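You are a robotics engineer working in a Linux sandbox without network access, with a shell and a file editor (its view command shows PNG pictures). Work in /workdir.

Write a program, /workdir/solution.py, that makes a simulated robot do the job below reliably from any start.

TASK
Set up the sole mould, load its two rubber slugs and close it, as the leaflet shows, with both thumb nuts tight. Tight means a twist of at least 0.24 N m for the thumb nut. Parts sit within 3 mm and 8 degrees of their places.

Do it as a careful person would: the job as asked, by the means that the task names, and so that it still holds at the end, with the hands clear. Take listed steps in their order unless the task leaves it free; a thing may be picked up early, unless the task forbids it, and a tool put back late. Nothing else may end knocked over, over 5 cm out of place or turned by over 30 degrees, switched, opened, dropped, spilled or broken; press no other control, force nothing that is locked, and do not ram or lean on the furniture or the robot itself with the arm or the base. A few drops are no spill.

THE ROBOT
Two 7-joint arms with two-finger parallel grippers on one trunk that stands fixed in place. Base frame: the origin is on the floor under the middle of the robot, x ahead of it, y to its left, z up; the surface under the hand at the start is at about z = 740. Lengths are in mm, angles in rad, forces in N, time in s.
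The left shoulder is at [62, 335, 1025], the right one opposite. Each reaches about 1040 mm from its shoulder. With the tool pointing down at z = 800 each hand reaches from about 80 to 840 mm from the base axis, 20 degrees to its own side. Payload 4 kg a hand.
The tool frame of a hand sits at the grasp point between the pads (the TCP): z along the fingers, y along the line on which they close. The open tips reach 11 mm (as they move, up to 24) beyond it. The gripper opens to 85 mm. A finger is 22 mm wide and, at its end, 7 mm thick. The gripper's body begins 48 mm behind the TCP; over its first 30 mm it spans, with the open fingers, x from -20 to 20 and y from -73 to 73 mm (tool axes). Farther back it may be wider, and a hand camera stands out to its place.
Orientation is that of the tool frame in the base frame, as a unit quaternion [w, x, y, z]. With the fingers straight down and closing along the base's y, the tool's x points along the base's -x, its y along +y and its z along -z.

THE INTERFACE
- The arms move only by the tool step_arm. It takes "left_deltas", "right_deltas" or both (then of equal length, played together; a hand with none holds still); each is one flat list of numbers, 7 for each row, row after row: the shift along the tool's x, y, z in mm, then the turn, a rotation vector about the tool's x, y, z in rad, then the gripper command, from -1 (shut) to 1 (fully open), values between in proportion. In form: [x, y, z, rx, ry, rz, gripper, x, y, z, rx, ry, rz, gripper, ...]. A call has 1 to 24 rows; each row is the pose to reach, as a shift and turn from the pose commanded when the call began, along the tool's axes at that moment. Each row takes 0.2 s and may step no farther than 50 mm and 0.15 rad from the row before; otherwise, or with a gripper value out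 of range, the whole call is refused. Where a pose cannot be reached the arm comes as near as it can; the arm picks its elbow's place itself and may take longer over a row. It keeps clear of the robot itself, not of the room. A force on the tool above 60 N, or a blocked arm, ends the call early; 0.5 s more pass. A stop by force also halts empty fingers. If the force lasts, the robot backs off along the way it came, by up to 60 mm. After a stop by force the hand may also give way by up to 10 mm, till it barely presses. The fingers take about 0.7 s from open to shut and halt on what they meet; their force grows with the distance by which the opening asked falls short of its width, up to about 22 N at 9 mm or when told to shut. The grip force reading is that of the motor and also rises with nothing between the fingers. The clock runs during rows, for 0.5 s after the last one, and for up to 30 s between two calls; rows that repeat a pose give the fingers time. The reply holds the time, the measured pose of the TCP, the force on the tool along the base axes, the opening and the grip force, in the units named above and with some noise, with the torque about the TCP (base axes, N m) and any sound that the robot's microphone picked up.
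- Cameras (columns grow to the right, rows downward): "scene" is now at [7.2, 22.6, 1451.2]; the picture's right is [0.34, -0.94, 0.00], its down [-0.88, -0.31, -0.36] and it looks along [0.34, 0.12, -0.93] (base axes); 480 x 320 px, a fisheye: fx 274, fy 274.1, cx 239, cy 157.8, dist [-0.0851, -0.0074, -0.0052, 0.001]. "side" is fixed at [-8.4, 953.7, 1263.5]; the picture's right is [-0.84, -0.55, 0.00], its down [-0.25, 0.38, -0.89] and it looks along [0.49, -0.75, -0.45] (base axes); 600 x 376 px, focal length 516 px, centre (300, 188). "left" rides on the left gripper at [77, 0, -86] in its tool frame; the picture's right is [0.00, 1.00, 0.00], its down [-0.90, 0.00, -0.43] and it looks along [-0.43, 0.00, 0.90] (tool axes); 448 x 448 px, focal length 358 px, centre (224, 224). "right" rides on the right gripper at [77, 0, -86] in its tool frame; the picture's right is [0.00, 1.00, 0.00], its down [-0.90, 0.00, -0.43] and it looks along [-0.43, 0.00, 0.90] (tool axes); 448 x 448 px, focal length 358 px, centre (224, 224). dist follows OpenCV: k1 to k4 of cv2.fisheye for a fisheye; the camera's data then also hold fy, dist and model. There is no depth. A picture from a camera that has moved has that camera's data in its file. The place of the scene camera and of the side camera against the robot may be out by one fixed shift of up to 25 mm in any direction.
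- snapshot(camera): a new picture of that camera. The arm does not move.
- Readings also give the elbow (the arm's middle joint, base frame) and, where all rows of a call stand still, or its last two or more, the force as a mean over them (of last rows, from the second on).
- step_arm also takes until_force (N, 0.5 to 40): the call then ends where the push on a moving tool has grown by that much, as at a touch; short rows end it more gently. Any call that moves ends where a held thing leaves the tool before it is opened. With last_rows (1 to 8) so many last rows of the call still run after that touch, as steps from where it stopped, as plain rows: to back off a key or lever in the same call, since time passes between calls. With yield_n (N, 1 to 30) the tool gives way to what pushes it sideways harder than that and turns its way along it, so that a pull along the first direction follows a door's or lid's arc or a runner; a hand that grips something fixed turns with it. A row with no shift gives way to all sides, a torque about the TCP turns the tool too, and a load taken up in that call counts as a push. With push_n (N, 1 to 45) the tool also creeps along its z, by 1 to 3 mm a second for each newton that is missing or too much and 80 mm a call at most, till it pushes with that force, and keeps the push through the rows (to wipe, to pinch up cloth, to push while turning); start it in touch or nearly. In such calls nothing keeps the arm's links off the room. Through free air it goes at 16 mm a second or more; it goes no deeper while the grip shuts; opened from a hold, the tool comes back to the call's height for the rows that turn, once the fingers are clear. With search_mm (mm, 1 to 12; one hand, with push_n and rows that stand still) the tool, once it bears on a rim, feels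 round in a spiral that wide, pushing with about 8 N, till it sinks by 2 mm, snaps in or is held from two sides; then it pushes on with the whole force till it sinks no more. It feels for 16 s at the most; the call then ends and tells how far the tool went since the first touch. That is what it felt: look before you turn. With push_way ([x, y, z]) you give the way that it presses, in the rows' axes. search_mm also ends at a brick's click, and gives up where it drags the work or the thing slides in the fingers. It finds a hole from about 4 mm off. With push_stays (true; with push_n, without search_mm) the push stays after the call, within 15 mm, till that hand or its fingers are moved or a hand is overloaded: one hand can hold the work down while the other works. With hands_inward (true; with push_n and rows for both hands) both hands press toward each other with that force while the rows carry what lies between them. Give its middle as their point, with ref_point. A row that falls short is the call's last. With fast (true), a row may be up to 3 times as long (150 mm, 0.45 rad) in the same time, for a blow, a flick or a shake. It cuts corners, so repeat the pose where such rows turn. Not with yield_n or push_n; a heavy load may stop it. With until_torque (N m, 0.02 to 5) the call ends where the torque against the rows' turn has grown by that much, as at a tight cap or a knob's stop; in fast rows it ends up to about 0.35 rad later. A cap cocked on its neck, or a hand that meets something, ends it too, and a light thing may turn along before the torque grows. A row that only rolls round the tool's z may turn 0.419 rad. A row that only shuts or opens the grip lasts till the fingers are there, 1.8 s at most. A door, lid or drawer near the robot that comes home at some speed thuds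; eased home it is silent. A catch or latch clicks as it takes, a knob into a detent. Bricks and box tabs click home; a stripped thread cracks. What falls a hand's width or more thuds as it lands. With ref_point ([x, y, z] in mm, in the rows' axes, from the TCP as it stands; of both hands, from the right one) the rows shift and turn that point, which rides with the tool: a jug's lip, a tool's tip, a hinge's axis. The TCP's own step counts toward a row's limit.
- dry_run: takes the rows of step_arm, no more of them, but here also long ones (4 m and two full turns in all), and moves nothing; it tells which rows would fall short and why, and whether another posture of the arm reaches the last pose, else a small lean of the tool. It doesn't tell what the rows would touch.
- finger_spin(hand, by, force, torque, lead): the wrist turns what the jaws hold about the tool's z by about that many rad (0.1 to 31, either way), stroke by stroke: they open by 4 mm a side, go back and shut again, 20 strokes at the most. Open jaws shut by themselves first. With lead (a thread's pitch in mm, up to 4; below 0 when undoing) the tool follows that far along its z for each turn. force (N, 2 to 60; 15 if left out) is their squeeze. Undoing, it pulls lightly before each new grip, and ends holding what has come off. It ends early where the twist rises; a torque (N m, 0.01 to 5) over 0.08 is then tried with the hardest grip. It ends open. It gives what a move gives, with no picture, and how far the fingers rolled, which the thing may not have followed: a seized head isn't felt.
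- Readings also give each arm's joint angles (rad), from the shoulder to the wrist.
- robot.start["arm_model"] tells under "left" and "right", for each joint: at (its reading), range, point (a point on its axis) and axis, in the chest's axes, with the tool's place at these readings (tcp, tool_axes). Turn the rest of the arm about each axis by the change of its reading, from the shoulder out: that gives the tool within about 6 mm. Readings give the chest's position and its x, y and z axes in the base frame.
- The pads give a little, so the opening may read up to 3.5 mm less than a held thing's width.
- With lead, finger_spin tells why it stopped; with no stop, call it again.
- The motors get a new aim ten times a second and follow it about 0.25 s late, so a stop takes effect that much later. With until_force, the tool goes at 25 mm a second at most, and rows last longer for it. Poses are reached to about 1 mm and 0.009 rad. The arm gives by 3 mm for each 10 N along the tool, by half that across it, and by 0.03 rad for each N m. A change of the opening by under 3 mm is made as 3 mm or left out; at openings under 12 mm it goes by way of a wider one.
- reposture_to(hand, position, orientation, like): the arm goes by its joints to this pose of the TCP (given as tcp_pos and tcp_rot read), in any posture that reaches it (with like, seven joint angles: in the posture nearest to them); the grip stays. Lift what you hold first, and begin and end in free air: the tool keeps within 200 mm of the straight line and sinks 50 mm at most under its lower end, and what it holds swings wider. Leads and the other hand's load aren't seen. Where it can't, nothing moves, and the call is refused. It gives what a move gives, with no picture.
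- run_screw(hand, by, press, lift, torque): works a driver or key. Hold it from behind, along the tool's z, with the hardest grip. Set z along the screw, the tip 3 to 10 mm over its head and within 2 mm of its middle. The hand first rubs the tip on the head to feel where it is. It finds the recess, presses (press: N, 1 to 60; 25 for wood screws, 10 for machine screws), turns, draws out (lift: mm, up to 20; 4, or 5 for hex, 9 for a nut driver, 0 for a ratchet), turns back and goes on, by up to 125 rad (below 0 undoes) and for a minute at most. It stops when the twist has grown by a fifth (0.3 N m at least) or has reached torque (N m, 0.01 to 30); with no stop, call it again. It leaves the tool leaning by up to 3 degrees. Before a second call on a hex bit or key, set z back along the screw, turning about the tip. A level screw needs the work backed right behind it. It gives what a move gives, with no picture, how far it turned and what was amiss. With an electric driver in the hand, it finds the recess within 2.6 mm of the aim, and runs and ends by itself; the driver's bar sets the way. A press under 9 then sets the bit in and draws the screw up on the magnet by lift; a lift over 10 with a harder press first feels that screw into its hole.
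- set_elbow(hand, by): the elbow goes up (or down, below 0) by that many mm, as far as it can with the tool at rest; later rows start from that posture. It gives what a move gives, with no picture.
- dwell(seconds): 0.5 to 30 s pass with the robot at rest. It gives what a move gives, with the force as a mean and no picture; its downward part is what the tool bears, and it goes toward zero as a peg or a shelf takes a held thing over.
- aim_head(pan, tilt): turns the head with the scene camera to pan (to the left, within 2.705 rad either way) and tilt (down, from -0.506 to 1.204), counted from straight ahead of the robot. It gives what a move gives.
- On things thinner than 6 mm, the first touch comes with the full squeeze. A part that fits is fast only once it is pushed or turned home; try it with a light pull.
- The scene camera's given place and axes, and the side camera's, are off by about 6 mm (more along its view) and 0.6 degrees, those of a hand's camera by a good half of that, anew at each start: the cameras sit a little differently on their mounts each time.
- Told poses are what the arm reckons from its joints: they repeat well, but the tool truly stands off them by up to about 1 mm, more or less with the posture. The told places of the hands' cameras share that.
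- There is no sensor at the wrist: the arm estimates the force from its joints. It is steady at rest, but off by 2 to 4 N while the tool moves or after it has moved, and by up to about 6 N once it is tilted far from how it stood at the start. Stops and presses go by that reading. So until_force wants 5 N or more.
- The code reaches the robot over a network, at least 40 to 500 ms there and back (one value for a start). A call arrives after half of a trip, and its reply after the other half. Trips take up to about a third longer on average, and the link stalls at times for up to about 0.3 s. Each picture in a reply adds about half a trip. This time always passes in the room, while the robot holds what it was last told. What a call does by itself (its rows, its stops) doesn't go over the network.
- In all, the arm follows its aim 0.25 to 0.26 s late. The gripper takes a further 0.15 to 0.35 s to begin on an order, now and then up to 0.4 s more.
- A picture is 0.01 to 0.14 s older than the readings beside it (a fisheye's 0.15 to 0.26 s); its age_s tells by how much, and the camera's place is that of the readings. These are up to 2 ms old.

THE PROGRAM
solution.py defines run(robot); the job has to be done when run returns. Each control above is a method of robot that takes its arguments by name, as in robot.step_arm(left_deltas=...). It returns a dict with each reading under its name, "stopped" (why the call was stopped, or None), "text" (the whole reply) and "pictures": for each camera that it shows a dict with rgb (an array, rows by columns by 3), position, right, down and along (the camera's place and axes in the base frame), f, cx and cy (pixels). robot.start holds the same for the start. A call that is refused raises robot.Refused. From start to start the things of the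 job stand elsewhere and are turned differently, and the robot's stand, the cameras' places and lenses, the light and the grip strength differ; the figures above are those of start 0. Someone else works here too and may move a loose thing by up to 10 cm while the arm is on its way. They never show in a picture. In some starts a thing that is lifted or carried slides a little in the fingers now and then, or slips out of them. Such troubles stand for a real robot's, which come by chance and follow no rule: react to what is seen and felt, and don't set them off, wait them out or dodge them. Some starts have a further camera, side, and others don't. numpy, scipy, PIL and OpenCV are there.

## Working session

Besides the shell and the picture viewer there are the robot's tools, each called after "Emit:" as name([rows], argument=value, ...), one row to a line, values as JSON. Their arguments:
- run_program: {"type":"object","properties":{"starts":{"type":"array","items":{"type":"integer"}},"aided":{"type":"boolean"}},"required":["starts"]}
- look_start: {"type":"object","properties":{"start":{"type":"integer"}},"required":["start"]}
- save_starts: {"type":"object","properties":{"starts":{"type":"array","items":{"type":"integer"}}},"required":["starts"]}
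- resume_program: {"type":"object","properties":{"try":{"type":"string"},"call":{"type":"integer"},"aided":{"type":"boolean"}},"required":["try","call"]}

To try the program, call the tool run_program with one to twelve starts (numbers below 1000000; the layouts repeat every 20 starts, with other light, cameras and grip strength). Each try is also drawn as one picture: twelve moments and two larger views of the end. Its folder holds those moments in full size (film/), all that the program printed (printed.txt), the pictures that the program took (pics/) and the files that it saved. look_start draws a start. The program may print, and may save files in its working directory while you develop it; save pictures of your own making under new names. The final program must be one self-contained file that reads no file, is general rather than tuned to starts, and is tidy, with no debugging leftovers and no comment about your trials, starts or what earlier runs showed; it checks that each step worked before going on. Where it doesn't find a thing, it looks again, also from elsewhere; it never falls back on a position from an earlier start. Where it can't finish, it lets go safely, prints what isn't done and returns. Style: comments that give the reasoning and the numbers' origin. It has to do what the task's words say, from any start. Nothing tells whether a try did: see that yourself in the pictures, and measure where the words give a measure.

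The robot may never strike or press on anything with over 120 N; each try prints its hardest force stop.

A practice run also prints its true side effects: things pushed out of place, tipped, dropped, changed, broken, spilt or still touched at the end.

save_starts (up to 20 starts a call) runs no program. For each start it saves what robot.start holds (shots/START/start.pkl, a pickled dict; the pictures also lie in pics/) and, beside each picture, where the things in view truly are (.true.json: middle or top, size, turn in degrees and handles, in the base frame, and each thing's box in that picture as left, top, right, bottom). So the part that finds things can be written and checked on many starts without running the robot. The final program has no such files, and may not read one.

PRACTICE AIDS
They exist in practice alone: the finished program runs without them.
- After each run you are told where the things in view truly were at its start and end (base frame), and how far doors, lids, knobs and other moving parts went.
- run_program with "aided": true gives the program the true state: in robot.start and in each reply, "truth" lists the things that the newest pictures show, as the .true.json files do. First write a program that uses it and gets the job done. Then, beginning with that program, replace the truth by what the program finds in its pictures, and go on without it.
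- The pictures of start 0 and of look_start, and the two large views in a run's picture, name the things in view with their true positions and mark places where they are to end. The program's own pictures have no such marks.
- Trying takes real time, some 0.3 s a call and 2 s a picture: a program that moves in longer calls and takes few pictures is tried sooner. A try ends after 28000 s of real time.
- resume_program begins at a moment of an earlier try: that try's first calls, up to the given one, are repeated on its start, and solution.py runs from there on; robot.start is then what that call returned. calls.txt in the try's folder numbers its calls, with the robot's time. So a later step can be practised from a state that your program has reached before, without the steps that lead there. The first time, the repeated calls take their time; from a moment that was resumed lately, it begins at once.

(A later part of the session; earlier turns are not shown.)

```bash
cd /workdir; cat src/e_hand.py src/f_plan.py
```

```text
# ----------------------------------------------------------------------------
# The arms
# ----------------------------------------------------------------------------
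UPPER_ARM, FOREARM, HAND_LENGTH = 421.0, 314.4, 309.4  # between the joints of arm_model
ROW_TURN = 7.0  # 24 such rows stay under half a turn, where a rotation vector would wrap


def surface(solids, step):
    points = []
    for solid in solids:
        spans = zip(solid.corners.min(0), solid.corners.max(0))
        grid = np.array(list(itertools.product(*[np.linspace(a, b, int((b - a) / step) + 2) for a, b in spans])))
        depth = -(grid @ solid.planes[:, :3].T + solid.planes[:, 3]).max(1)
        points += [solid.corners, grid[(depth > -0.1) & (depth < step / 3)]]
    return np.vstack(points)


# Palm, motor housing, camera and wrist in tool axes, measured in pictures of the hand.
BODY = surface([block((-20, 20), (-25, 25), (-79, -47)), block((-53, 40), (-38, 38), (-127, -79)),
                block((40, 99), (-16, 16), (-127, -79)), block((-50, 80), (-50, 50), (-360, -127))], 25)


@functools.lru_cache(None)
def finger_points(width):
    solids = finger_solids(width)
    return surface(solids[0::3] + solids[1::3], 7), surface(solids[2::3], 14)


def finger_room(relief, poses, width, margin):
    """Least height of the fingers over all that is within margin of them, for each pose.

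    The points on the links are so far apart that a stud would fit between them, so these get more.
    """
    pads, links = finger_points(round(width))
    return np.minimum(relief.headroom(poses, pads, margin), relief.headroom(poses, links, margin + 4.5))


def headroom(relief, poses, width, margin):
    """The same for the whole hand."""
    return np.minimum(finger_room(relief, poses, width, margin), relief.headroom(poses, BODY, margin + 9) - 5)


def straight(start, end, step):
    distance, angle = gap(start, end)
    n = int(max(distance / step, angle / ROW_TURN)) + 1
    return [blend(start, end, (i + 1) / n) for i in range(n)]


def flight(start, end, via, extra_turn):
    """Poses from start to end, turning evenly about the vertical; at a via point the fingers hang down."""
    places = np.array([start[:3, 3], *via, end[:3, 3]])
    leans = np.array([swing(-UP, start[:3, 2]), *[np.zeros(3) for _ in via], swing(-UP, end[:3, 2])])
    upright = spin(-leans[0]) @ start[:3, :3]
    yaw = wrap(heading(spin(-leans[-1]) @ end[:3, 0]) - heading(upright[:, 0])) + extra_turn
    rows = np.maximum(norm(np.diff(places, axis=0)) / 35, norm(np.diff(leans, axis=0)) / 4) + 0.01
    knots = np.r_[0, np.cumsum(rows)] / rows.sum()
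    fastest = abs(yaw) + (norm(np.diff(leans, axis=0)) / np.diff(knots)).max()
    s = np.linspace(0, 1, int(max(rows.sum(), fastest / ROW_TURN)) + 2)
    places, leans = [np.transpose([np.interp(s, knots, column) for column in a.T]) for a in (places, leans)]
    poses = np.tile(np.eye(4), (len(s), 1, 1))
    poses[:, :3, 3], poses[:, :3, :3] = places, spin(leans) @ spin(np.outer(s * yaw, UP)) @ upright
    return poses


class Hand:
    def __init__(self, robot, side):
        self.robot, self.side = robot, side
        self.sign = sign = 1 if side == "left" else -1
        self.shoulder = np.add(robot.start["chest position"], (62, 335 * sign, 0))
        self.park = pose((300, 580 * sign, 1020)) @ turn(z=-90) @ DOWN  # beyond the other hand's reach
        self.barred = []  # poses at which the arm has stuck
        self.opening = 85.0
        self.load, self.span = None, 0.0  # the thing in the fingers, with its pose in tool axes, and its width
        self.read(robot.start)
        # A picture's told place strays from the told tool by up to 1.6 mm, so the camera is reckoned from the tool.
        picture = robot.start["pictures"][side]
        axes = Rotation.from_matrix(np.transpose([picture[axis] for axis in ("right", "down", "along")]))
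        self.told_camera = self.camera = inv(self.pose) @ pose(picture["position"], axes.as_matrix())
        self.gains, self.pads = np.ones(3, np.float32), None

    def read(self, reply, aim=None):
        """Take the readings, and keep track of the commanded pose, from which all rows count.

        After an early end it is only known to be near the measured one. Joint
        friction scatters single readings by 0.5 mm, so later ones are averaged in.
        """
        def reading(name):
            return np.array(reply[f"{self.side}_{name}"], float)

        self.pose = pose(reading("tcp_pos"), Rotation.from_quat(np.roll(reading("tcp_rot"), -1)).as_matrix())
        self.width, self.force, self.elbow = float(reading("gripper_width")), reading("contact_force"), reading("elbow")
        self.joints = reading("joint angles")
        self.readings = 0 if aim is None else self.readings + 1
        self.aim = self.pose if aim is None else blend(aim, self.pose, max(1 / self.readings, 0.2))

    def posture(self, poses):
        """With the elbow up: its place, the wrist's distance, and the angles of the last three joints."""
        x, z = poses[..., :3, 0], poses[..., :3, 2]
        wrist = poses[..., :3, 3] - HAND_LENGTH * z - self.shoulder
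        out, d = unit(wrist), np.clip(norm(wrist), 110, 735)[..., None]
        along = (UPPER_ARM ** 2 - FOREARM ** 2 + d ** 2) / (2 * d)
        elbow = along * out + np.sqrt(UPPER_ARM ** 2 - along ** 2) * unit(UP - out * out[..., 2:])
        forearm = unit(wrist - elbow)
        hinge = np.cross(forearm, z)
        roll = angle_between(np.cross(z, hinge), x) * np.where(dot(hinge, x) < 0, self.sign, -self.sign)
        return (elbow + self.shoulder, norm(wrist), angle_between(hinge, np.cross(UP, out)),
                angle_between(forearm, z), roll)

    def strain(self, poses, with_roll=True):
        """0 for an easy pose, 1 near the arm's limits.

        The elbow's range allows 245 to 735 mm from shoulder to wrist; the wrist
        bends by 117 degrees and rolls by 175, and is singular when straight.
        The other arm, when parked, stands upright at its shoulder and its hand.
        """
        elbow, distance, twist, bend, roll = self.posture(poses)
        place, wrist = poses[..., :3, 3], poses[..., :3, 3] - HAND_LENGTH * poses[..., :3, 2]
        apart = np.min([norm(point[..., :2] - post[:2] * (1, -1)) for post in (self.shoulder, self.park[:3, 3])
                        for point in (place, wrist, (wrist + elbow) / 2)], axis=0)
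        terms = [(distance - 640) / 80, (330 - distance) / 70, (twist - 50) / 40, (bend - 95) / 17, (35 - bend) / 20,
                 (abs(roll) - 110) / 42 * with_roll, (230 - apart) / 60, 0 * roll]
        for T in self.barred:
            terms.append(2 - norm(place - T[:3, 3]) / 60 - angle_between(poses[..., :3, 0], T[:3, 0]) / 40)
        return np.max(terms, axis=0)

    def play(self, poses, **options):
        """Run through poses, one to a row. Returns False if the arm did not get to the last."""
        for i in range(0, len(poses), 24):
            some = np.array(poses[i:i + 24])
            moves = inv(self.aim) @ some
            rows = np.c_[moves[:, :3, 3], np.radians(rotvec(moves[:, :3, :3])), [self.opening / 42.5 - 1] * len(some)]
            reply = self.robot.step_arm(**{f"{self.side}_deltas": rows.ravel().tolist()}, **options)
            early = reply["stopped"] or "push_n" in options or any("reach" in key for key in reply)
            self.read(reply, None if early else some[-1])
            if self.load and self.width < self.span - 5:
                raise Dropped(f"the {self.load.shape.name} left the fingers")
            if early:
                return False
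        return True

    def move(self, goal, step=15):
        """A short straight move through free air."""
        for _ in range(3):
            self.play(straight(self.aim, goal, step) + [goal])
            distance, angle = gap(self.pose, goal)
            if distance < 0.9 and angle < 0.6:
                return
            self.aim, self.readings = self.pose, 1
        if distance > 3 or angle > 2:
            raise Trouble(f"the {self.side} arm does not get to its pose")

    def feel(self, goal, force):
        """Go slowly to goal; True if something was met on the way. Short rows end it gently."""
        return not self.play(straight(self.aim, goal, 2.5), until_force=force)

    def sink(self, goal, force, slow=()):
        """Go straight down on to goal; True if something was met on the way.

        A stop takes effect 0.25 s late, so rows are short near the heights in slow, where a touch is likely.
        """
        heights = [self.aim[2, 3] - goal[2, 3]]
        while heights[-1] > 0:
            heights.append(max(heights[-1] - (1.2 if any(-3 < heights[-1] - h < 5 for h in slow) else 3.5), 0))
        return not self.play([raised(goal, height) for height in heights], until_force=force)

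    def grip(self, opening):
        self.opening = min(opening, 85.0)
        self.play([self.aim])

    def route(self, start, end, relief, load, width, roll=None):
        """Poses that go up, across and down, no higher than needed; None if the arm cannot follow any.

        A load is carried low, so that a slip does no harm, but 40 mm up, which
        clears all but the tallest parts wherever they may have been put.
        Empty fingers stay above those too. The wrist's roll, where it has been
        read, tells which way round the hand must turn to stay off its stop.
        """
        limit = max(1.1, *(self.strain(np.array([start, end]), False) + 0.1))
        middle = (start[:3, 3] + end[:3, 3]) / 2
        detours = [[middle + (x, y, 0)] for x in (0, -120, 120, -240) for y in (0, -120, 120)]
        found = []
        for via in [[]] + detours:
            for extra_turn in (0, 360, -360):
                poses = flight(start, end, via, extra_turn)
                rolls = np.degrees(np.unwrap(np.radians(self.posture(poses)[-1])))
                rolls = abs(rolls + (0 if roll is None else 360 * round((roll - rolls[0]) / 360)))
                if rolls[-1] > 180 or rolls.max() > max(155, rolls[0], rolls[-1]) + 8:
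                    continue
                if load:
                    points = apply(load.pose, load.shape.edges[::2, :3])
                    lift = np.maximum(14 - np.minimum(relief.headroom(poses, points, 21), headroom(relief, poses, width, 21)),
                                      TABLE + 40 - (poses[:, 2, :3] @ points.T + poses[:, 2, 3:]).min(1))
                else:
                    lift = np.maximum(20 - headroom(relief, poses, width, 21), TABLE + 100 - poses[:, 2, 3])
                apart = abs(np.subtract.outer(*[np.arange(len(poses))] * 2))
                poses[:, 2, 3] = (poses[:, 2, 3] + np.maximum(lift, 0) - 15 * np.maximum(apart - 1, 0)).max(1)
                if self.strain(poses, False).max() < limit:
                    found.append((len(poses) + lift.max() / 5, poses))
            if found and not via and lift.max() < 130:
                break
        if not found:
            return None
        poses = min(found, key=lambda entry: entry[0])[1]
        # The arm follows a row late; a repeated pose keeps it from cutting the corners.
        return straight(start, poses[0], 30) + list(poses) + [poses[-1]] + straight(poses[-1], end, 25) + [end]

    def travel(self, goal, relief):
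        trail = [self.aim]
        for _ in range(3):
            poses = self.route(self.aim, goal, relief, self.load, self.width, np.degrees(self.joints[6]))
            if poses is None:
                break
            arrived = self.play(poses)
            # The arm lets its elbow drift, and then meets limits that it need not.
            if norm(self.posture(self.pose)[0] - self.elbow) > 70:
                self.read(self.robot.set_elbow(hand=self.side, by=200), self.aim if arrived else None)
            if arrived:
                distance, angle = gap(self.pose, goal)
                return self.move(goal) if distance > 0.9 or angle > 0.6 else None
            trail += poses[:np.argmin([np.dot(gap(T, self.pose), (1, 5)) for T in poses])] + [self.aim]
        # The way it came is the one sure way out of a corner.
        if len(trail) > 1:
            self.barred.append(self.pose)
            self.play([T for a, b in zip(trail[::-1], trail[-2::-1]) for T in straight(a, b, 45)])
        raise Trouble(f"the {self.side} arm finds no way")

    def retire(self, relief):
        """Go to the parking place. An upper arm that is twisted round would soon run its shoulder into a stop."""
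        if gap(self.pose, self.park)[0] > 10:
            self.travel(self.park, relief)
        if abs(self.joints[2]) > 1.4:
            self.read(self.robot.reposture_to(
                hand=self.side, position=self.park[:3, 3].tolist(),
                orientation=np.roll(Rotation.from_matrix(self.park[:3, :3]).as_quat(), 1).tolist(),
                like=[-0.8, 0.12, 0.0, 1.82, 0.0, 1.2, 0.82 - 1.57 * self.sign]))  # its angles there with the elbow up

    def picture(self):
        return self.robot.snapshot(camera=self.side)["pictures"][self.side]

    def view(self):
        return View(self.picture(), self)

    def viewpoint(self, point, height, relief, sides):
        """The cost and the pose of the best look at a point from that height.

        Sides are the headings in which the camera should best stand off the hand.
        """
        centred = DOWN @ shift(0.477 * height - 77, 0, 86 - height)  # the camera looks 25.5 degrees aslant
        yaws, leans = np.array(list(itertools.product(range(0, 360, 15), (0, -13, 13, -26, 26)))).T
        poses = np.array([pose(point) @ turn(z=yaw + 180) @ turn(y=lean) @ centred for yaw, lean in zip(yaws, leans)])
        cramped = np.maximum(20 - headroom(relief, poses, 85, 21), 0)
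        poses[:, 2, 3] += cramped
        sight = point + np.linspace(0.15, 1, 18)[:, None, None] * (poses[:, :3] @ (77, 0, -86, 1) - point)
        hidden = (relief.under(sight, 6) > sight[..., 2] + 5).any(0)
        strain = self.strain(poses)
        costs = (abs(wrap(np.subtract.outer(yaws, sides))).min(1) / 50 + abs(leans) / 26 + (leans < 0) * 0.3
                 + cramped / 30 + 3 * hidden + np.where(strain < 1, strain, np.inf))
        return costs.min(), poses[costs.argmin()]


# ----------------------------------------------------------------------------
# Which hand takes which part, how, and where to
# ----------------------------------------------------------------------------
class Seat:
    """A place in the mould. A part first meets its pins, or a hole that wide, at the height entry above it."""

    def __init__(self, shape, x, y, z, entry, hole=0):
        self.shape, self.entry, self.hole = shape, entry, hole
        self.pose = shift(x, y, z) @ pose(shape.origin)


# The leaflet's steps. The insert goes first while there is room for the fingers
# on both its sides. The halves are held apart by their play on the pins, or the
# second catches on the first. A nut comes to rest on the start of the thread.
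STEPS = [
    [Seat(INSERT, 0, 0, 0, 7)], [Seat(HEEL, 0, 0, 0, 7)], [Seat(TOE, 0, 0, 0, 7)],
    [Seat(CORE_PIN, x, y, 0, 10, 11) for x, y in CORE_HOLES],
    [Seat(SLUG, x, y, 10, 0) for x, y in ((-43.5, 0), (43.5, 0))],
    [Seat(GUIDE_PIN, x, y, -16, 16, 10.4) for x, y in GUIDE_HOLES],
    [Seat(SILVER, 0, 0.8, 0, 42)], [Seat(RED, 0, -0.8, 0, 42)],
    [Seat(LID, 0, 0, 26, 34)],
    [Seat(COLLAR, x, y, 34, 26) for x, y in STUDS],
    [Seat(NUT, x, y, 53.5, 6.5) for x, y in STUDS],
]
ON_COLLAR = 44  # the height of a nut that is screwed home

# Where the middle between the fingertips may go (x, y, z as drawn), the heading
# of the pads, the part's width there, and a cost. The tips stay 2 mm or more
# above whatever is beside the part in the mould.
HOLDS = {
    INSERT: [(0, 0, 2, 90, 23.8, 0), (0, 9, 2, 90, 23.8, 0.8), (0, -9, 2, 90, 23.8, 0.8), (0, -0.3, 2, 0, 54, 2.5)],
    HEEL: [(-42, -0.1, 2, 0, 47.6, 0), (-45, 0, 2, 90, 65, 2.5)],
    TOE: [(38, 0.1, 2, 0, 59.1, 0), (45, 3, 2, 90, 65, 2.5)],
    SILVER: [(0, 39.8, 13, 0, 26.5, 0), (-20, 38.6, 13, 0, 27, 1.5), (20, 40.8, 13, 0, 23.5, 1.5),
             (-35, 38.3, 13, 0, 27.5, 4), (35, 41.2, 13, 0, 22, 4)],
    RED: [(0, -40.2, 13, 0, 25.3, 0), (-20, -39.2, 13, 0, 25.5, 1.5), (20, -41, 13, 0, 22.5, 1.5),
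          (-35, -38.3, 13, 0, 27.3, 4), (35, -40.2, 13, 0, 23.5, 4)],
    LID: [(0, 0, 26, 0, 16.1, 0)],
    CORE_PIN: [(0, 0, 12.5, 0, 9.9, 0), (0, 0, 16, 0, 9.9, 1), (5, 0, 12.5, 0, 9.9, 1), (-5, 0, 12.5, 0, 9.9, 1)],
    GUIDE_PIN: [(0, 0, 32, 0, 9.9, 0), (0, 0, 43, 0, 9.9, 1)],
    SLUG: [(0, 0, 2.5, 0, 26, 0), (5, 0, 2.5, 0, 26, 1), (-5, 0, 2.5, 0, 26, 1)],
    COLLAR: [(0, 0, 2, 0, 23.3, 0), (5, 0, 2, 0, 23.3, 1), (-5, 0, 2, 0, 23.3, 1)],
    NUT: [(0, 0, 4, 0, 31.3, 0), (0, 0, 10.5, 0, 31.3, 1.5)],
}
PAD = 11.0  # half a finger's width


class Grip:
    """A way to hold a thing: the tool's pose in the thing's own axes."""

    def __init__(self, tool, width, cost=0.0):
        self.tool, self.width, self.cost = tool, width, cost


def make_grip(shape, x, y, z, yaw, pitch, width, cost):
    """A pitch leans the hand about the line on which it closes."""
    tips = pose(-shape.origin) @ shift(x, y, z) @ turn(z=yaw) @ turn(y=pitch) @ DOWN
    return Grip(tips @ shift(z=-tip(width)), width, cost)


def top_grips(shape):
    return [make_grip(shape, x, y, z + PAD * np.sin(np.radians(abs(pitch))), yaw + back, pitch, width, cost + abs(pitch) / 15)
            for x, y, z, yaw, width, cost in HOLDS[shape] for pitch in (0, -14, 14, -26, 26)
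            for back in ((0, 180) if shape.repeats else (0,))]


def side_grips(shape):
    """For a round thing on its side. To stand it up, the hand leans one way in taking it and
    the other way in setting it down; the pads' corners have to clear the table both times."""
    width, length, found = HOLDS[shape][0][4], shape.size[2], []
    sunk = 16 * (shape is GUIDE_PIN)  # what goes into the base
    for pitch, side in itertools.product((35, 45, 55, 90, 125, 135), (-1, 1)):
        sin, cos = np.sin(np.radians(pitch)), abs(np.cos(np.radians(pitch)))
        beyond = min(width / 2 - 1.2 - PAD * cos, 4 * sin)
        z = length / 2 + np.sign(90 - pitch) * max(sunk + 1.5 + PAD * sin - length / 2, -6 * cos)
        for slide in (0, -10, 10, -18, 18) if sunk else (0, -5, 5) if pitch == 90 else (0,):
            found.append(make_grip(shape, -side * beyond, 0, z + slide, 0, side * pitch, width, 3 + abs(slide) / 10))
    # Where it has rolled against something or into a channel, only its ends are free. The pads
    # may then be off its middle and askew, as long as they still get on to both end faces.
    deepest = min(width / 2 - 1.2, 6)
    for beyond, aside, skew in itertools.product((deepest, 2, 0.5, -0.6), (0, -4, 4, -7, 7, -9.5, 9.5),
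                                                 (0, -10, 10, -18, 18) if sunk else (0,)):
        if abs(aside) + 0.4 * abs(skew) < 11.5:
            ends = make_grip(shape, -beyond, 0, length / 2, 0, 90, length, 0).tool
            cost = 4 + aside ** 2 / 30 + skew ** 2 / 150 + (deepest - beyond) ** 2 / 5
            found += [Grip(ends @ turn(z=way + skew) @ shift(x=aside), length, cost)
                      for way in ((-90, 90) if shape is NUT else (90,))]
    return found


def edge_grips(shape):
    """In the same way a plate is turned over, by two quarter turns with a rest on its edge between them."""
    _, y, _, _, width, _ = next(hold for hold in HOLDS[shape] if hold[3] == 0)
    found = []
    for pitch, side, back in itertools.product((35, 45, 55), (-1, 1), (0, 180)):
        sin, cos = np.sin(np.radians(pitch)), np.cos(np.radians(pitch))
        x = PLATES[shape][0] - side * min(PAD * cos, shape.size[0] / 2 - 1.7 - PAD * cos)
        found.append(make_grip(shape, x, y, 1.3 + PAD * sin, back, -side * pitch if back else side * pitch, width, 4))
    from_below = [Grip(np.diag([1, 1, -1, 1]) @ grip.tool @ np.diag([1, -1, 1, 1]), grip.width, grip.cost)
                  for grip in found + top_grips(shape)]
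    return found + from_below


def back_grips(shape):
    """A half on its back is taken by its two faces. It is set down leaning by 42 degrees, where the
    lower finger just clears the table, and tips over by itself: it would balance at 53."""
    return [Grip(inv(ON_BACK[shape]) @ shift(x, 0, 15 - shape.size[1] / 2) @ turn(z=back) @ DOWN @ shift(z=-tip(26)),
                 26, 3 + abs(x) / 15) for x in (0, -20, 20) for back in (0, 180)]


def twins(shape, T):
    """The poses in which a thing looks as it does in T."""
    if shape.repeats:
        return np.array([T @ turn(z=angle) for angle in range(0, 360, shape.repeats)])
    if 2 < lean(T) < 178:
        T = T @ turn(z=heading(T[2]))  # begin where the fingers close along a level line
    ends = (np.eye(4), UPSIDE_DOWN) if shape is not NUT else (np.eye(4),)
    return np.array([T @ end @ turn(z=angle) for end in ends for angle in range(0, 360, 15)])


def backed_off(tools, distance):
    """Tool poses moved as steeply upwards as the pads can slide along what is between them."""
    closing = tools[..., :3, 1]
    out = tools.copy()
    out[..., :3, 3] += distance * unit(UP - closing * closing[..., 2:])
    return out


class Site:
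    """Where a thing is to be taken or left, in any of some poses, with the fingers wider by any of spares."""

    def __init__(self, what, poses, others, spares, cost=0.0, balked=()):
        self.what, self.poses, self.spares, self.balked = what, poses, spares, balked
        self.costs = np.full(len(poses), cost)
        self.relief = Relief(others, around(poses[0, :3, 3], 130), 1.5)

    def room(self, tools, width):
        """By how much each tool pose may be out before a finger hits something, and the opening for it."""
        best, opening = np.full(len(tools), -1.0), np.zeros(len(tools))
        way = np.vstack([backed_off(tools, distance) for distance in (0, 15, 35)])
        for spare in self.spares:
            alive = finger_room(self.relief, tools, width, 0) > 0.3
            for margin in (0, 1.5, 3, 4.5, 7.5):
                alive &= (finger_room(self.relief, way, width + spare, margin) > 0.3).reshape(3, -1).all(0)
                better = alive & (min(margin, spare / 2) > best)
                best[better], opening[better] = min(margin, spare / 2), width + spare
        return best, opening

    def stances(self, hands, grip, relief):
        """For this grip in each of the poses: the opening, and the cost for each hand (infinite if it won't do)."""
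        openings, costs = np.zeros(len(self.poses)), np.full((len(hands), len(self.poses)), np.inf)
        some = np.flatnonzero(self.poses[:, 2, :3] @ grip.tool[:3, 2] < -0.5)
        if len(some):
            tools = self.poses[some] @ grip.tool
            strains = np.array([np.maximum(hand.strain(tools), hand.strain(raised(tools, 70))) for hand in hands])
            usable = (strains < 1).any(0) & (relief.headroom(tools, BODY, 6) > 5)
            some, tools, strains = some[usable], tools[usable], strains[:, usable]
        if len(some):
            margin, openings[some] = self.room(tools, grip.width)
            cost = self.costs[some] + 5 / (1 + np.maximum(margin, 0)) + 3 * abs(tools[:, 2, 1]) + 1.5 * strains ** 2
            for T in self.balked:
                cost += 3 * ((tools[:, :3, 2] @ T[:3, 2] > 0.96) & (abs(tools[:, :3, 1] @ T[:3, 1]) > 0.9))
            costs[:, some] = np.where((strains < 1) & (margin >= 0), cost, np.inf)
        return openings, costs


class Plan:
    def __init__(self, cost, hand, grip, thing, lying, opening, seat, goal):
        self.cost, self.hand, self.grip, self.thing, self.opening, self.seat = cost, hand, grip, thing, opening, seat
        self.lying, self.goal = lying, goal  # the thing's pose before and after
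        self.take, self.leave = lying @ grip.tool, goal @ grip.tool


def cheapest(hands, scene, sources, targets, choice):
    """The best plan to bring one of the sources to one of the targets by a choice of grips, or None."""
    relief, plans = Relief(scene.things()), []
    for grip in sorted(choice, key=lambda grip: grip.cost):
        if len(plans) > 8 and grip.cost + 1.5 > min(plan.cost for plan in plans):
            break
        takes = [(site, *site.stances(hands, grip, relief)) for site in sources]
        takes = [take for take in takes if np.isfinite(take[-1]).any()]
        leaves = [(site, *site.stances(hands, grip, relief)) for site in targets if takes]
        for (source, openings, first), (target, _, second) in itertools.product(takes, leaves):
            tools, ends = source.poses @ grip.tool, target.poses @ grip.tool
            for hand, taking, leaving in zip(hands, first, second):
                if np.isfinite(taking.min() + leaving.min()):
                    # Small turns and short ways are preferred, so a hand keeps to the plan that it has begun.
                    costs = (grip.cost + taking + norm(tools[:, :3, 3] - hand.pose[:3, 3]) / 1500
                             + np.minimum(angle_between(tools[:, :3, 0], hand.pose[:3, 0]), 30) / 100)[:, None] + leaving
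                    costs += angle_between(tools[:, None, :3, 0], ends[:, :3, 0]) / 300
                    a, b = np.unravel_index(costs.argmin(), costs.shape)
                    plans.append(Plan(costs[a, b], hand, grip, source.what, source.poses[a], openings[a],
                                      target.what, target.poses[b]))
    for plan in sorted(plans, key=lambda plan: plan.cost)[:20]:
        load = Thing(plan.thing.shape, inv(plan.grip.tool))
        if plan.hand.route(plan.take, raised(plan.leave, 45), Relief(scene.things(plan.thing)), load, plan.grip.width):
            return plan
    return None


def free_sites(hands, scene, thing, rest):
    """Some level, empty places within easy reach of both hands, for a thing to wait in the given attitude."""
    others, shape = scene.things(thing), thing.shape
    relief, mould = Relief(others), scene.mould()
    lowest = cv2.erode(relief.height, relief.disc(6))
    spots = relief.grid[::6, ::6].reshape(-1, 2)
    spots = spots[scene.on_table(spots, shape.radius + 25)]
    reach = np.array([norm(spots - hand.shoulder[:2]) for hand in hands])
    awkward = (np.maximum(reach - 560, 0).sum(0) + 2 * np.maximum(370 - reach, 0).sum(0)) / 100
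    sites = []
    for yaw in (0, 90, -90, 180) if shape.repeats else (0,):
        poses = np.tile(mould @ turn(z=yaw) @ rest, (len(spots), 1, 1))
        level = relief.under(spots)
        poses[:, :3, 3] = np.c_[spots, level + shape.depth(rest)]
        points = shape.edges[::3, :3] @ poses[:, :3, :3].transpose(0, 2, 1) + poses[:, None, :3, 3]
        even = (level < TABLE + 10) & (lowest[relief.cells(points)].min(1) > level - 1)
        crowded = [relief.under(points, margin).max(1) > level + 1 for margin in (12, 24, 39, 60)]
        costs = np.where(even & ~crowded[0], awkward + np.dot((1.5, 0.7, 0.3), crowded[1:]), np.inf)
        costs += abs(yaw) / 90 + norm(spots - thing.place[:2]) / 600 + 0.2 * RANDOM.random(len(spots))
        for _ in range(4):
            i = costs.argmin()
            if np.isfinite(costs[i]):
                turns = [twins(shape, pose(poses[i, :3, 3], spin(angle * UP) @ poses[i, :3, :3]))
                         for angle in (range(0, 360, 45) if on_side(rest) else (0,))]
                sites.append(Site(None, np.vstack(turns), others, (8,), costs[i]))
                costs[norm(spots - spots[i]) < 90] = np.inf
    return sites


def shun_dead_ends(hands, scene, sites, targets, choice):
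    """Make those poses of the sites dear from which no grip leads on to a target."""
    relief, onward = Relief(scene.things()), [np.zeros(len(site.poses), bool) for site in sites]
    for grip in choice:
        able = np.any([np.isfinite(target.stances(hands, grip, relief)[1]).any(1) for target in targets], axis=0)
        for site, good in zip(sites if able.any() else (), onward):
            good |= np.isfinite(site.stances(hands, grip, relief)[1][able]).any(0)
    for site, good in zip(sites, onward):
        site.costs += 8 * ~good


def make_plan(hands, scene, things, seats):
    """Straight into a seat if one grip serves both ends; else to a place from which the next try is easier."""
    shape = things[0].shape
    exact, stages = top_grips(shape), rests(shape)  # a slanting grip is too rough for a seat
    every = exact + (edge_grips(shape) if shape in PLATES else back_grips(shape) if shape in ON_BACK
                     else [] if shape is LID else side_grips(shape))
    if shape is GUIDE_PIN:  # too slim to be stood on the table
        exact, stages = every, stages[1:]
    elif shape in ON_BACK:
        stages = stages[0], blend(*stages, 42 / 90)
    sources = [Site(thing, twins(shape, thing.pose), scene.things(thing), (16, 10, 6), 0.0, thing.balked) for thing in things]
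    others = [thing for thing in scene.things() if thing not in things]
    places = [Site(seat, twins(shape, scene.mould() @ seat.pose), others, (7,)) for seat in seats]
    plan = seats and cheapest(hands, scene, sources, places, exact)
    for source in sources:
        targets, choice = places, exact
        for rest in stages:
            if not plan and (rest is stages[0] or lean(rest) < lean(source.what.pose) + 40):
                sites = free_sites(hands, scene, source.what, rest)
                shun_dead_ends(hands, scene, sites, targets, choice)
                plan, targets, choice = cheapest(hands, scene, [source], sites, every), sites, every
    return plan
```

```bash
cd /workdir; head -260 src/g_job.py
```

```text
# ----------------------------------------------------------------------------
# The job
# ----------------------------------------------------------------------------
STAND_OFF = 40  # from here the camera has the whole of a small part in sight beyond the fingertips
HOVER = 12      # a load waits this far above its pins or holes while it is lined up
TOUCH = 7       # N; the force reading wanders by up to 4 N while the arm moves
TORQUE = 0.36   # N m; half as much again as the 0.24 asked, as the reading wanders by 0.1
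PATIENCE = 16   # rounds without a further part fitted, before the job is given up
PITCH = 1.5     # of the studs' thread


class Job:
    def __init__(self, robot):
        self.robot, self.scene = robot, Scene()
        self.hands = [Hand(robot, side) for side in ("left", "right")]
        self.lost_at = {}  # for a shape, where one of its kind was last missed
        self.vain_hunts, self.hindrance = 0, None
        self.sightings = {}  # for a hand, where it last saw the base
        self.surveyed = self.audit_due = False
        self.turns = []  # for each time that a nut was turned, how tight it was found

    # ---- looking ----
    def go(self, hand, goal):
        """Only one hand is over the table at a time."""
        relief = Relief(self.scene.things())
        for other in self.hands:
            if other is not hand:
                other.retire(relief)
        hand.travel(goal, relief)

    def look(self, hands, point, height, sides):
        """A picture of a point by the hand that is best placed for it."""
        relief = Relief(self.scene.things())
        options = [(*hand.viewpoint(point, height, relief, sides), hand) for hand in hands]
        cost, goal, hand = min(options, key=lambda option: option[0] + 1.5 * (gap(option[2].pose, option[2].park)[0] < 10))
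        if not np.isfinite(cost):
            raise Trouble("no camera gets to that place")
        self.go(hand, goal)
        if hand.opening < 80:
            hand.grip(85)
        return hand.view()

    def look_twice(self, point, height):
        """Two pictures from sides a right angle or more apart, which between them show heights."""
        first = self.look(self.hands, point, height, range(0, 360, 15))
        side = heading(first.tool[:3, 0])
        return [first, self.look([first.hand], point, height, (side - 110, side + 110))]

    def survey(self):
        """Picture the whole table, calibrate the hand cameras on it and find the parts."""
        scene, views = self.scene, []
        aside, scene.fixtures, scene.loose = RANDOM.uniform(-15, 15), [], []  # a second survey sees from other places
        for hand in self.hands:
            hand.read(self.robot.set_elbow(hand=hand.side, by=200))
            hand.retire(Relief([]))
        # From 330 mm up a picture spans 400 mm; the last row leans outwards to see beyond the arm's reach.
        rows = [(300, 1070, 12), (480, 1070, 12), (600, 1090, -10)]
        for hand, columns in zip(self.hands, ((200, 410, 620), (-40, -290))):
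            for i, y in enumerate(columns):
                for x, z, tilt in rows[::-1] if i % 2 else rows:
                    x = min(x, 560) if y > 500 else x
                    yaw = min(0, heading((x + 77, y) - hand.shoulder[:2]) - 40)
                    self.go(hand, pose((x, y + aside, z)) @ turn(z=yaw) @ turn(y=tilt) @ DOWN @ shift(-77, 0, 86))
                    views.append(hand.view())
            own = [view for view in views if view.hand is hand]
            hand.gains = colour_gains([view.image for view in own])
            sight_pads(hand, own)
        scene.find_fixtures(self.hands, views)
        base, *racks = [thing.place for thing in scene.fixtures[:3]]
        for hand, point in zip(self.hands[::-1], (np.mean(racks, axis=0), base - 18 * UP)):
            views += [self.look([hand], point, 250, [heading(point - hand.shoulder) + side]) for side in (135, 45, -45, -135)]
        scene.sharpen(self.hands, views)
        scene.loose = scene.racked_pins()
        scene.discover(views, [shape for shape in PARTS if shape is not GUIDE_PIN])
        self.surveyed = True
        note('survey', scene=scene, hands=self.hands)  #DEV

    def hunt(self, shape):
        """If a part of this shape is lacking, look for it, outwards from where it was missed."""
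        scene = self.scene
        if len(scene.kind(shape)) >= sum(seat.shape is shape and seat not in scene.fitted for step in STEPS for seat in step):
            return None
        centre = self.lost_at.get(shape, scene.mould()[:3, 3])[:2] + 40 * self.vain_hunts * RANDOM.uniform(-1, 1, 2)
        spots = centre + 170 * np.array(list(itertools.product(range(-5, 6), range(-8, 9))))
        spots = spots[scene.on_table(spots, -40)]
        known = scene.kind(shape)
        for spot in sorted(spots, key=lambda spot: norm(spot - centre)):
            if Relief([scene.fixture(LEAFLET)]).under(spot) > TABLE + 60:
                continue
            with contextlib.suppress(Trouble):
                views = self.look_twice(np.r_[spot, TABLE + 15], 215 + shape.radius)
                scene.discover(views, [shape], around(spot, 140 + shape.radius))
            fresh = [thing for thing in scene.kind(shape) if thing not in known]
            scene.loose = [thing for thing in scene.loose if thing not in fresh]
            for thing in fresh[:2]:
                with contextlib.suppress(Trouble):
                    views = self.look_twice(thing.place, 150 + shape.radius)
                    scene.loose.append(thing)
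                    return self.measure(thing, views)
        self.vain_hunts, self.audit_due, scene.missed = self.vain_hunts + 1, True, []
        raise (Trouble if self.vain_hunts < 3 else Impossible)(f"a {shape.name} is nowhere to be seen")

    def gather(self):
        """Find all that was lost, before it gets in the way, and the parts that are next."""
        for shape in [*self.lost_at, *[seat.shape for seat in self.empty_seats()[:1]]]:
            self.hunt(shape)

    def measure(self, thing, views):
        """Find a loose thing's exact pose in close pictures. Someone may have moved it meanwhile."""
        scene, shape = self.scene, thing.shape
        others = scene.things(thing)
        scene.draw(views, others)
        found = settle(shape, views, thing.pose, others)
        if shape in PLATES and wrong_face(found, views):
            found = settle(shape, views, found.pose @ UPSIDE_DOWN, others)
        T, sure = found.pose, found.score
        if not (shape is GUIDE_PIN and on_side(T)):
            # The last picture is taken from nearest the grasp, so it shares the arm's error there.
            # A metal top may mirror the dark hand from there, so only the outline counts.
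            T, outline, _ = refine(shape, views[-1:], T, stiffness((2, 2, 0.15, 0.3, 0.3, 1)))
            sure = min(sure, outline)
        note('measure', Thing(shape, T, sure), views=views, joint=found.score, moved=T[:3, 3] - thing.place)  #DEV
        if sure < 0.45:
            self.miss(thing)
            raise Trouble(f"the {shape.name} is not where it was")
        thing.pose, thing.score = T, found.score

    def miss(self, thing):
        self.scene.loose.remove(thing)
        self.scene.missed.append(thing)
        self.lost_at[thing.shape] = thing.place

    def sight_mould(self, views):
        """The mould's axes as these pictures of one hand have them.

        The errors of arm and camera, about 1 mm, are the same for all in a
        picture and so drop out between a part and its seat. Where a load hides
        the base, the same hand's last sighting stands.
        """
        hand, base = views[-1].hand, self.scene.fixture(BASE).pose
        last = self.sightings.get(hand, base)
        T = refine(BASE, views, last, stiffness((1.2, 1.2, 0.3, 0.1, 0.1, 0.25)), raised(last, base[2, 3] - last[2, 3]))[0]
        seen, distance = views[-1].match(unhidden(BASE, T, views[-1]), T[None])[:2]
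        found = (seen * agreement(distance, 1.8)).sum()
        note('mould', Thing(BASE, T, found / max(seen.sum(), 1)), views=views, n=seen.sum(), off=offsets(T[None], base[None])[0][[0, 1, 2, 5]])  #DEV
        if found > 10 and found > 0.5 * seen.sum():
            last = self.sightings[hand] = pose(T[:3, 3], levelled(T)[:3, :3])
        elif seen.sum() > 60 and found < 0.3 * seen.sum():
            self.audit_due = True
            raise Trouble("the mould is not where it was")
        return last @ pose(-BASE.origin)

    def sight_load(self, hand, view, level=None):
        """Update where the load sits in the fingers; level is the height of its middle, if that is known."""
        shape, axes = hand.load.shape, view.tool[:3, :3]
        expected = view.tool @ hand.load.pose
        if level is not None:
            expected = raised(expected, level - expected[2, 3])
        fits = []
        # Held firm, it is where it was taken. If it has slid, then only along the pads.
        for give, n in (((0.7, 0.3, 0.5, 0.4, 0.8, 1.5), 12), ((3, 0.3, 3, 0.5, 7, 1.5), 100)):
            known, seeds = stiffness(give, axes), scatter(expected, n, give, axes)
            if level is not None:
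                known[2, 2], seeds[:, 2, 3] = 1 / 0.15 ** 2, level
            fits.append(refine(shape, [view], best_of(shape, [view], seeds, known, seeds[[0] * n]), known, expected))
        T, outline, _ = fits[1] if fits[1][1] > fits[0][1] + 0.1 else fits[0]
        note('load', Thing(shape, T, outline), views=[view], rated=[f[1] for f in fits], off=(offsets(T[None], (view.tool @ hand.load.pose)[None])[0].reshape(2, 3) @ axes).ravel())  #DEV
        hand.load.pose = inv(view.tool) @ T
        view.draw(shape.solids, T, 1.0)

    # ---- handling ----
    def fetch(self, things, seats):
        """Take hold of one of the things; returns the plan for it."""
        scene, shape = self.scene, things[0].shape
        plan = make_plan(self.hands, scene, things, seats)
        thing = plan.thing if plan else things[0]
        height = 150 + shape.radius
        if plan:
            side = heading(plan.take[:3, 0])
            views = [self.look([plan.hand], thing.place, height, (side - 80, side + 80))]
        else:
            views = self.look_twice(thing.place, height)
            self.measure(thing, views)
            plan = make_plan(self.hands, scene, [thing], seats)
        for _ in range(4):
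            if not plan:
                # A neighbour may be moved out of the way, but not from under it.
                near = [other for other in scene.loose if other is not thing and other.distance(thing) < 30
                        and other.bottom > thing.bottom - 4]
                self.hindrance = min(near, key=lambda other: other.distance(thing) + 20 * RANDOM.random(), default=None)
                raise Trouble(f"no grip is free on the {shape.name}")
            note('plan', plan=plan)  #DEV
            hand, ready = plan.hand, backed_off(plan.take, STAND_OFF)
            distance, angle = gap(hand.pose, ready)
            if distance < 10 and angle < 12 and len(views) > 1:
                break
            hand.opening = plan.opening
            self.go(hand, ready)
            views.append(hand.view())
            self.measure(thing, views[-3:])
            plan = make_plan(self.hands, scene, [thing], seats)
        else:
            raise Trouble(f"the {shape.name} is hard to make out")
        hand.opening = plan.opening
        hand.move(ready)
        hand.feel(plan.take, TOUCH)
        short = gap(hand.pose, plan.take)[0]
        if short < 2.5:
            hand.grip(0)
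        note('grasp', Thing(shape, plan.lying), short=short, width=hand.width, want=plan.grip.width, force=hand.force)  #DEV
        if short >= 2.5 or abs(hand.width - plan.grip.width) > 3.5:
            thing.balked.append(plan.take)
            if hand.width < plan.grip.width / 2:
                self.miss(thing)
            hand.grip(plan.opening)
            hand.move(ready)
            raise Trouble(f"the fingers did not get round the {shape.name}")
        # Closing has centred the part between the pads.
        held = inv(hand.pose) @ plan.lying
        hand.load, hand.span = Thing(shape, shift(y=inv(plan.grip.tool)[1, 3] - held[1, 3]) @ held), hand.width
        scene.loose.remove(thing)
        if not self.over_mould(thing.place):
            hand.move(raised(hand.aim, 20), 5)
        elif not self.lift(hand, self.scene.mould()[2, 3] + 62 - thing.bottom):
            self.let_go(hand)
            raise Trouble(f"the {shape.name} is caught in the mould")
        return plan

    def line_up(self, plan, resting=None):
        """The tool's pose that puts the load in its place; resting is how high above that it stands on something."""
        hand, scene, shape = plan.hand, self.scene, plan.thing.shape
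        view = hand.view()
        scene.draw([view], scene.things())
        self.sight_load(hand, view, None if resting is None else plan.goal[2, 3] + resting)
        goal = plan.goal
        if plan.seat:
            goal = self.sight_mould([view]) @ inv(scene.mould()) @ goal
        if plan.seat and plan.seat.hole:
            # A plate has play on its dowels, so a pin is aimed at the hole itself.
            mouth = shift(*goal[:2, 3], goal[2, 3] - shape.size[2] / 2 + plan.seat.entry)
            goal = shift(*sight_rim(view, mouth, plan.seat.hole)[:2]) @ goal
        held = view.tool @ hand.load.pose
        if not shape.repeats:  # a round thing needs no turn about its axis
            goal = pose(goal[:3, 3], spin(swing(held[:3, 2], goal[:3, 2])) @ held[:3, :3])
        return goal @ inv(hand.load.pose)

    def deliver(self, plan):
        """Carry the load to its place, lower it until it stands there, and let go."""
        hand, shape, entry = plan.hand, plan.thing.shape, plan.seat.entry if plan.seat else 0
        self.go(hand, raised(plan.leave, entry + HOVER))
        goal, force = self.line_up(plan), TOUCH
        hand.move(raised(goal, entry + HOVER - 3))
        foot = shape.corners[shape.corners[:, 2] < 1.5 - shape.size[2] / 2]
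        for attempt in range(8):
            if hand.pose[2, 3] < goal[2, 3] + entry + 3 or not hand.sink(raised(goal, entry + 3), TOUCH):
                note('near', err=hand.pose[:3, 3] - goal[:3, 3] - (entry + 3) * UP)  #DEV
                hand.aim = hand.pose  # so the next rows make up for what joint friction has left
                hand.sink(raised(goal, -4), force, (4, entry + 4))
```

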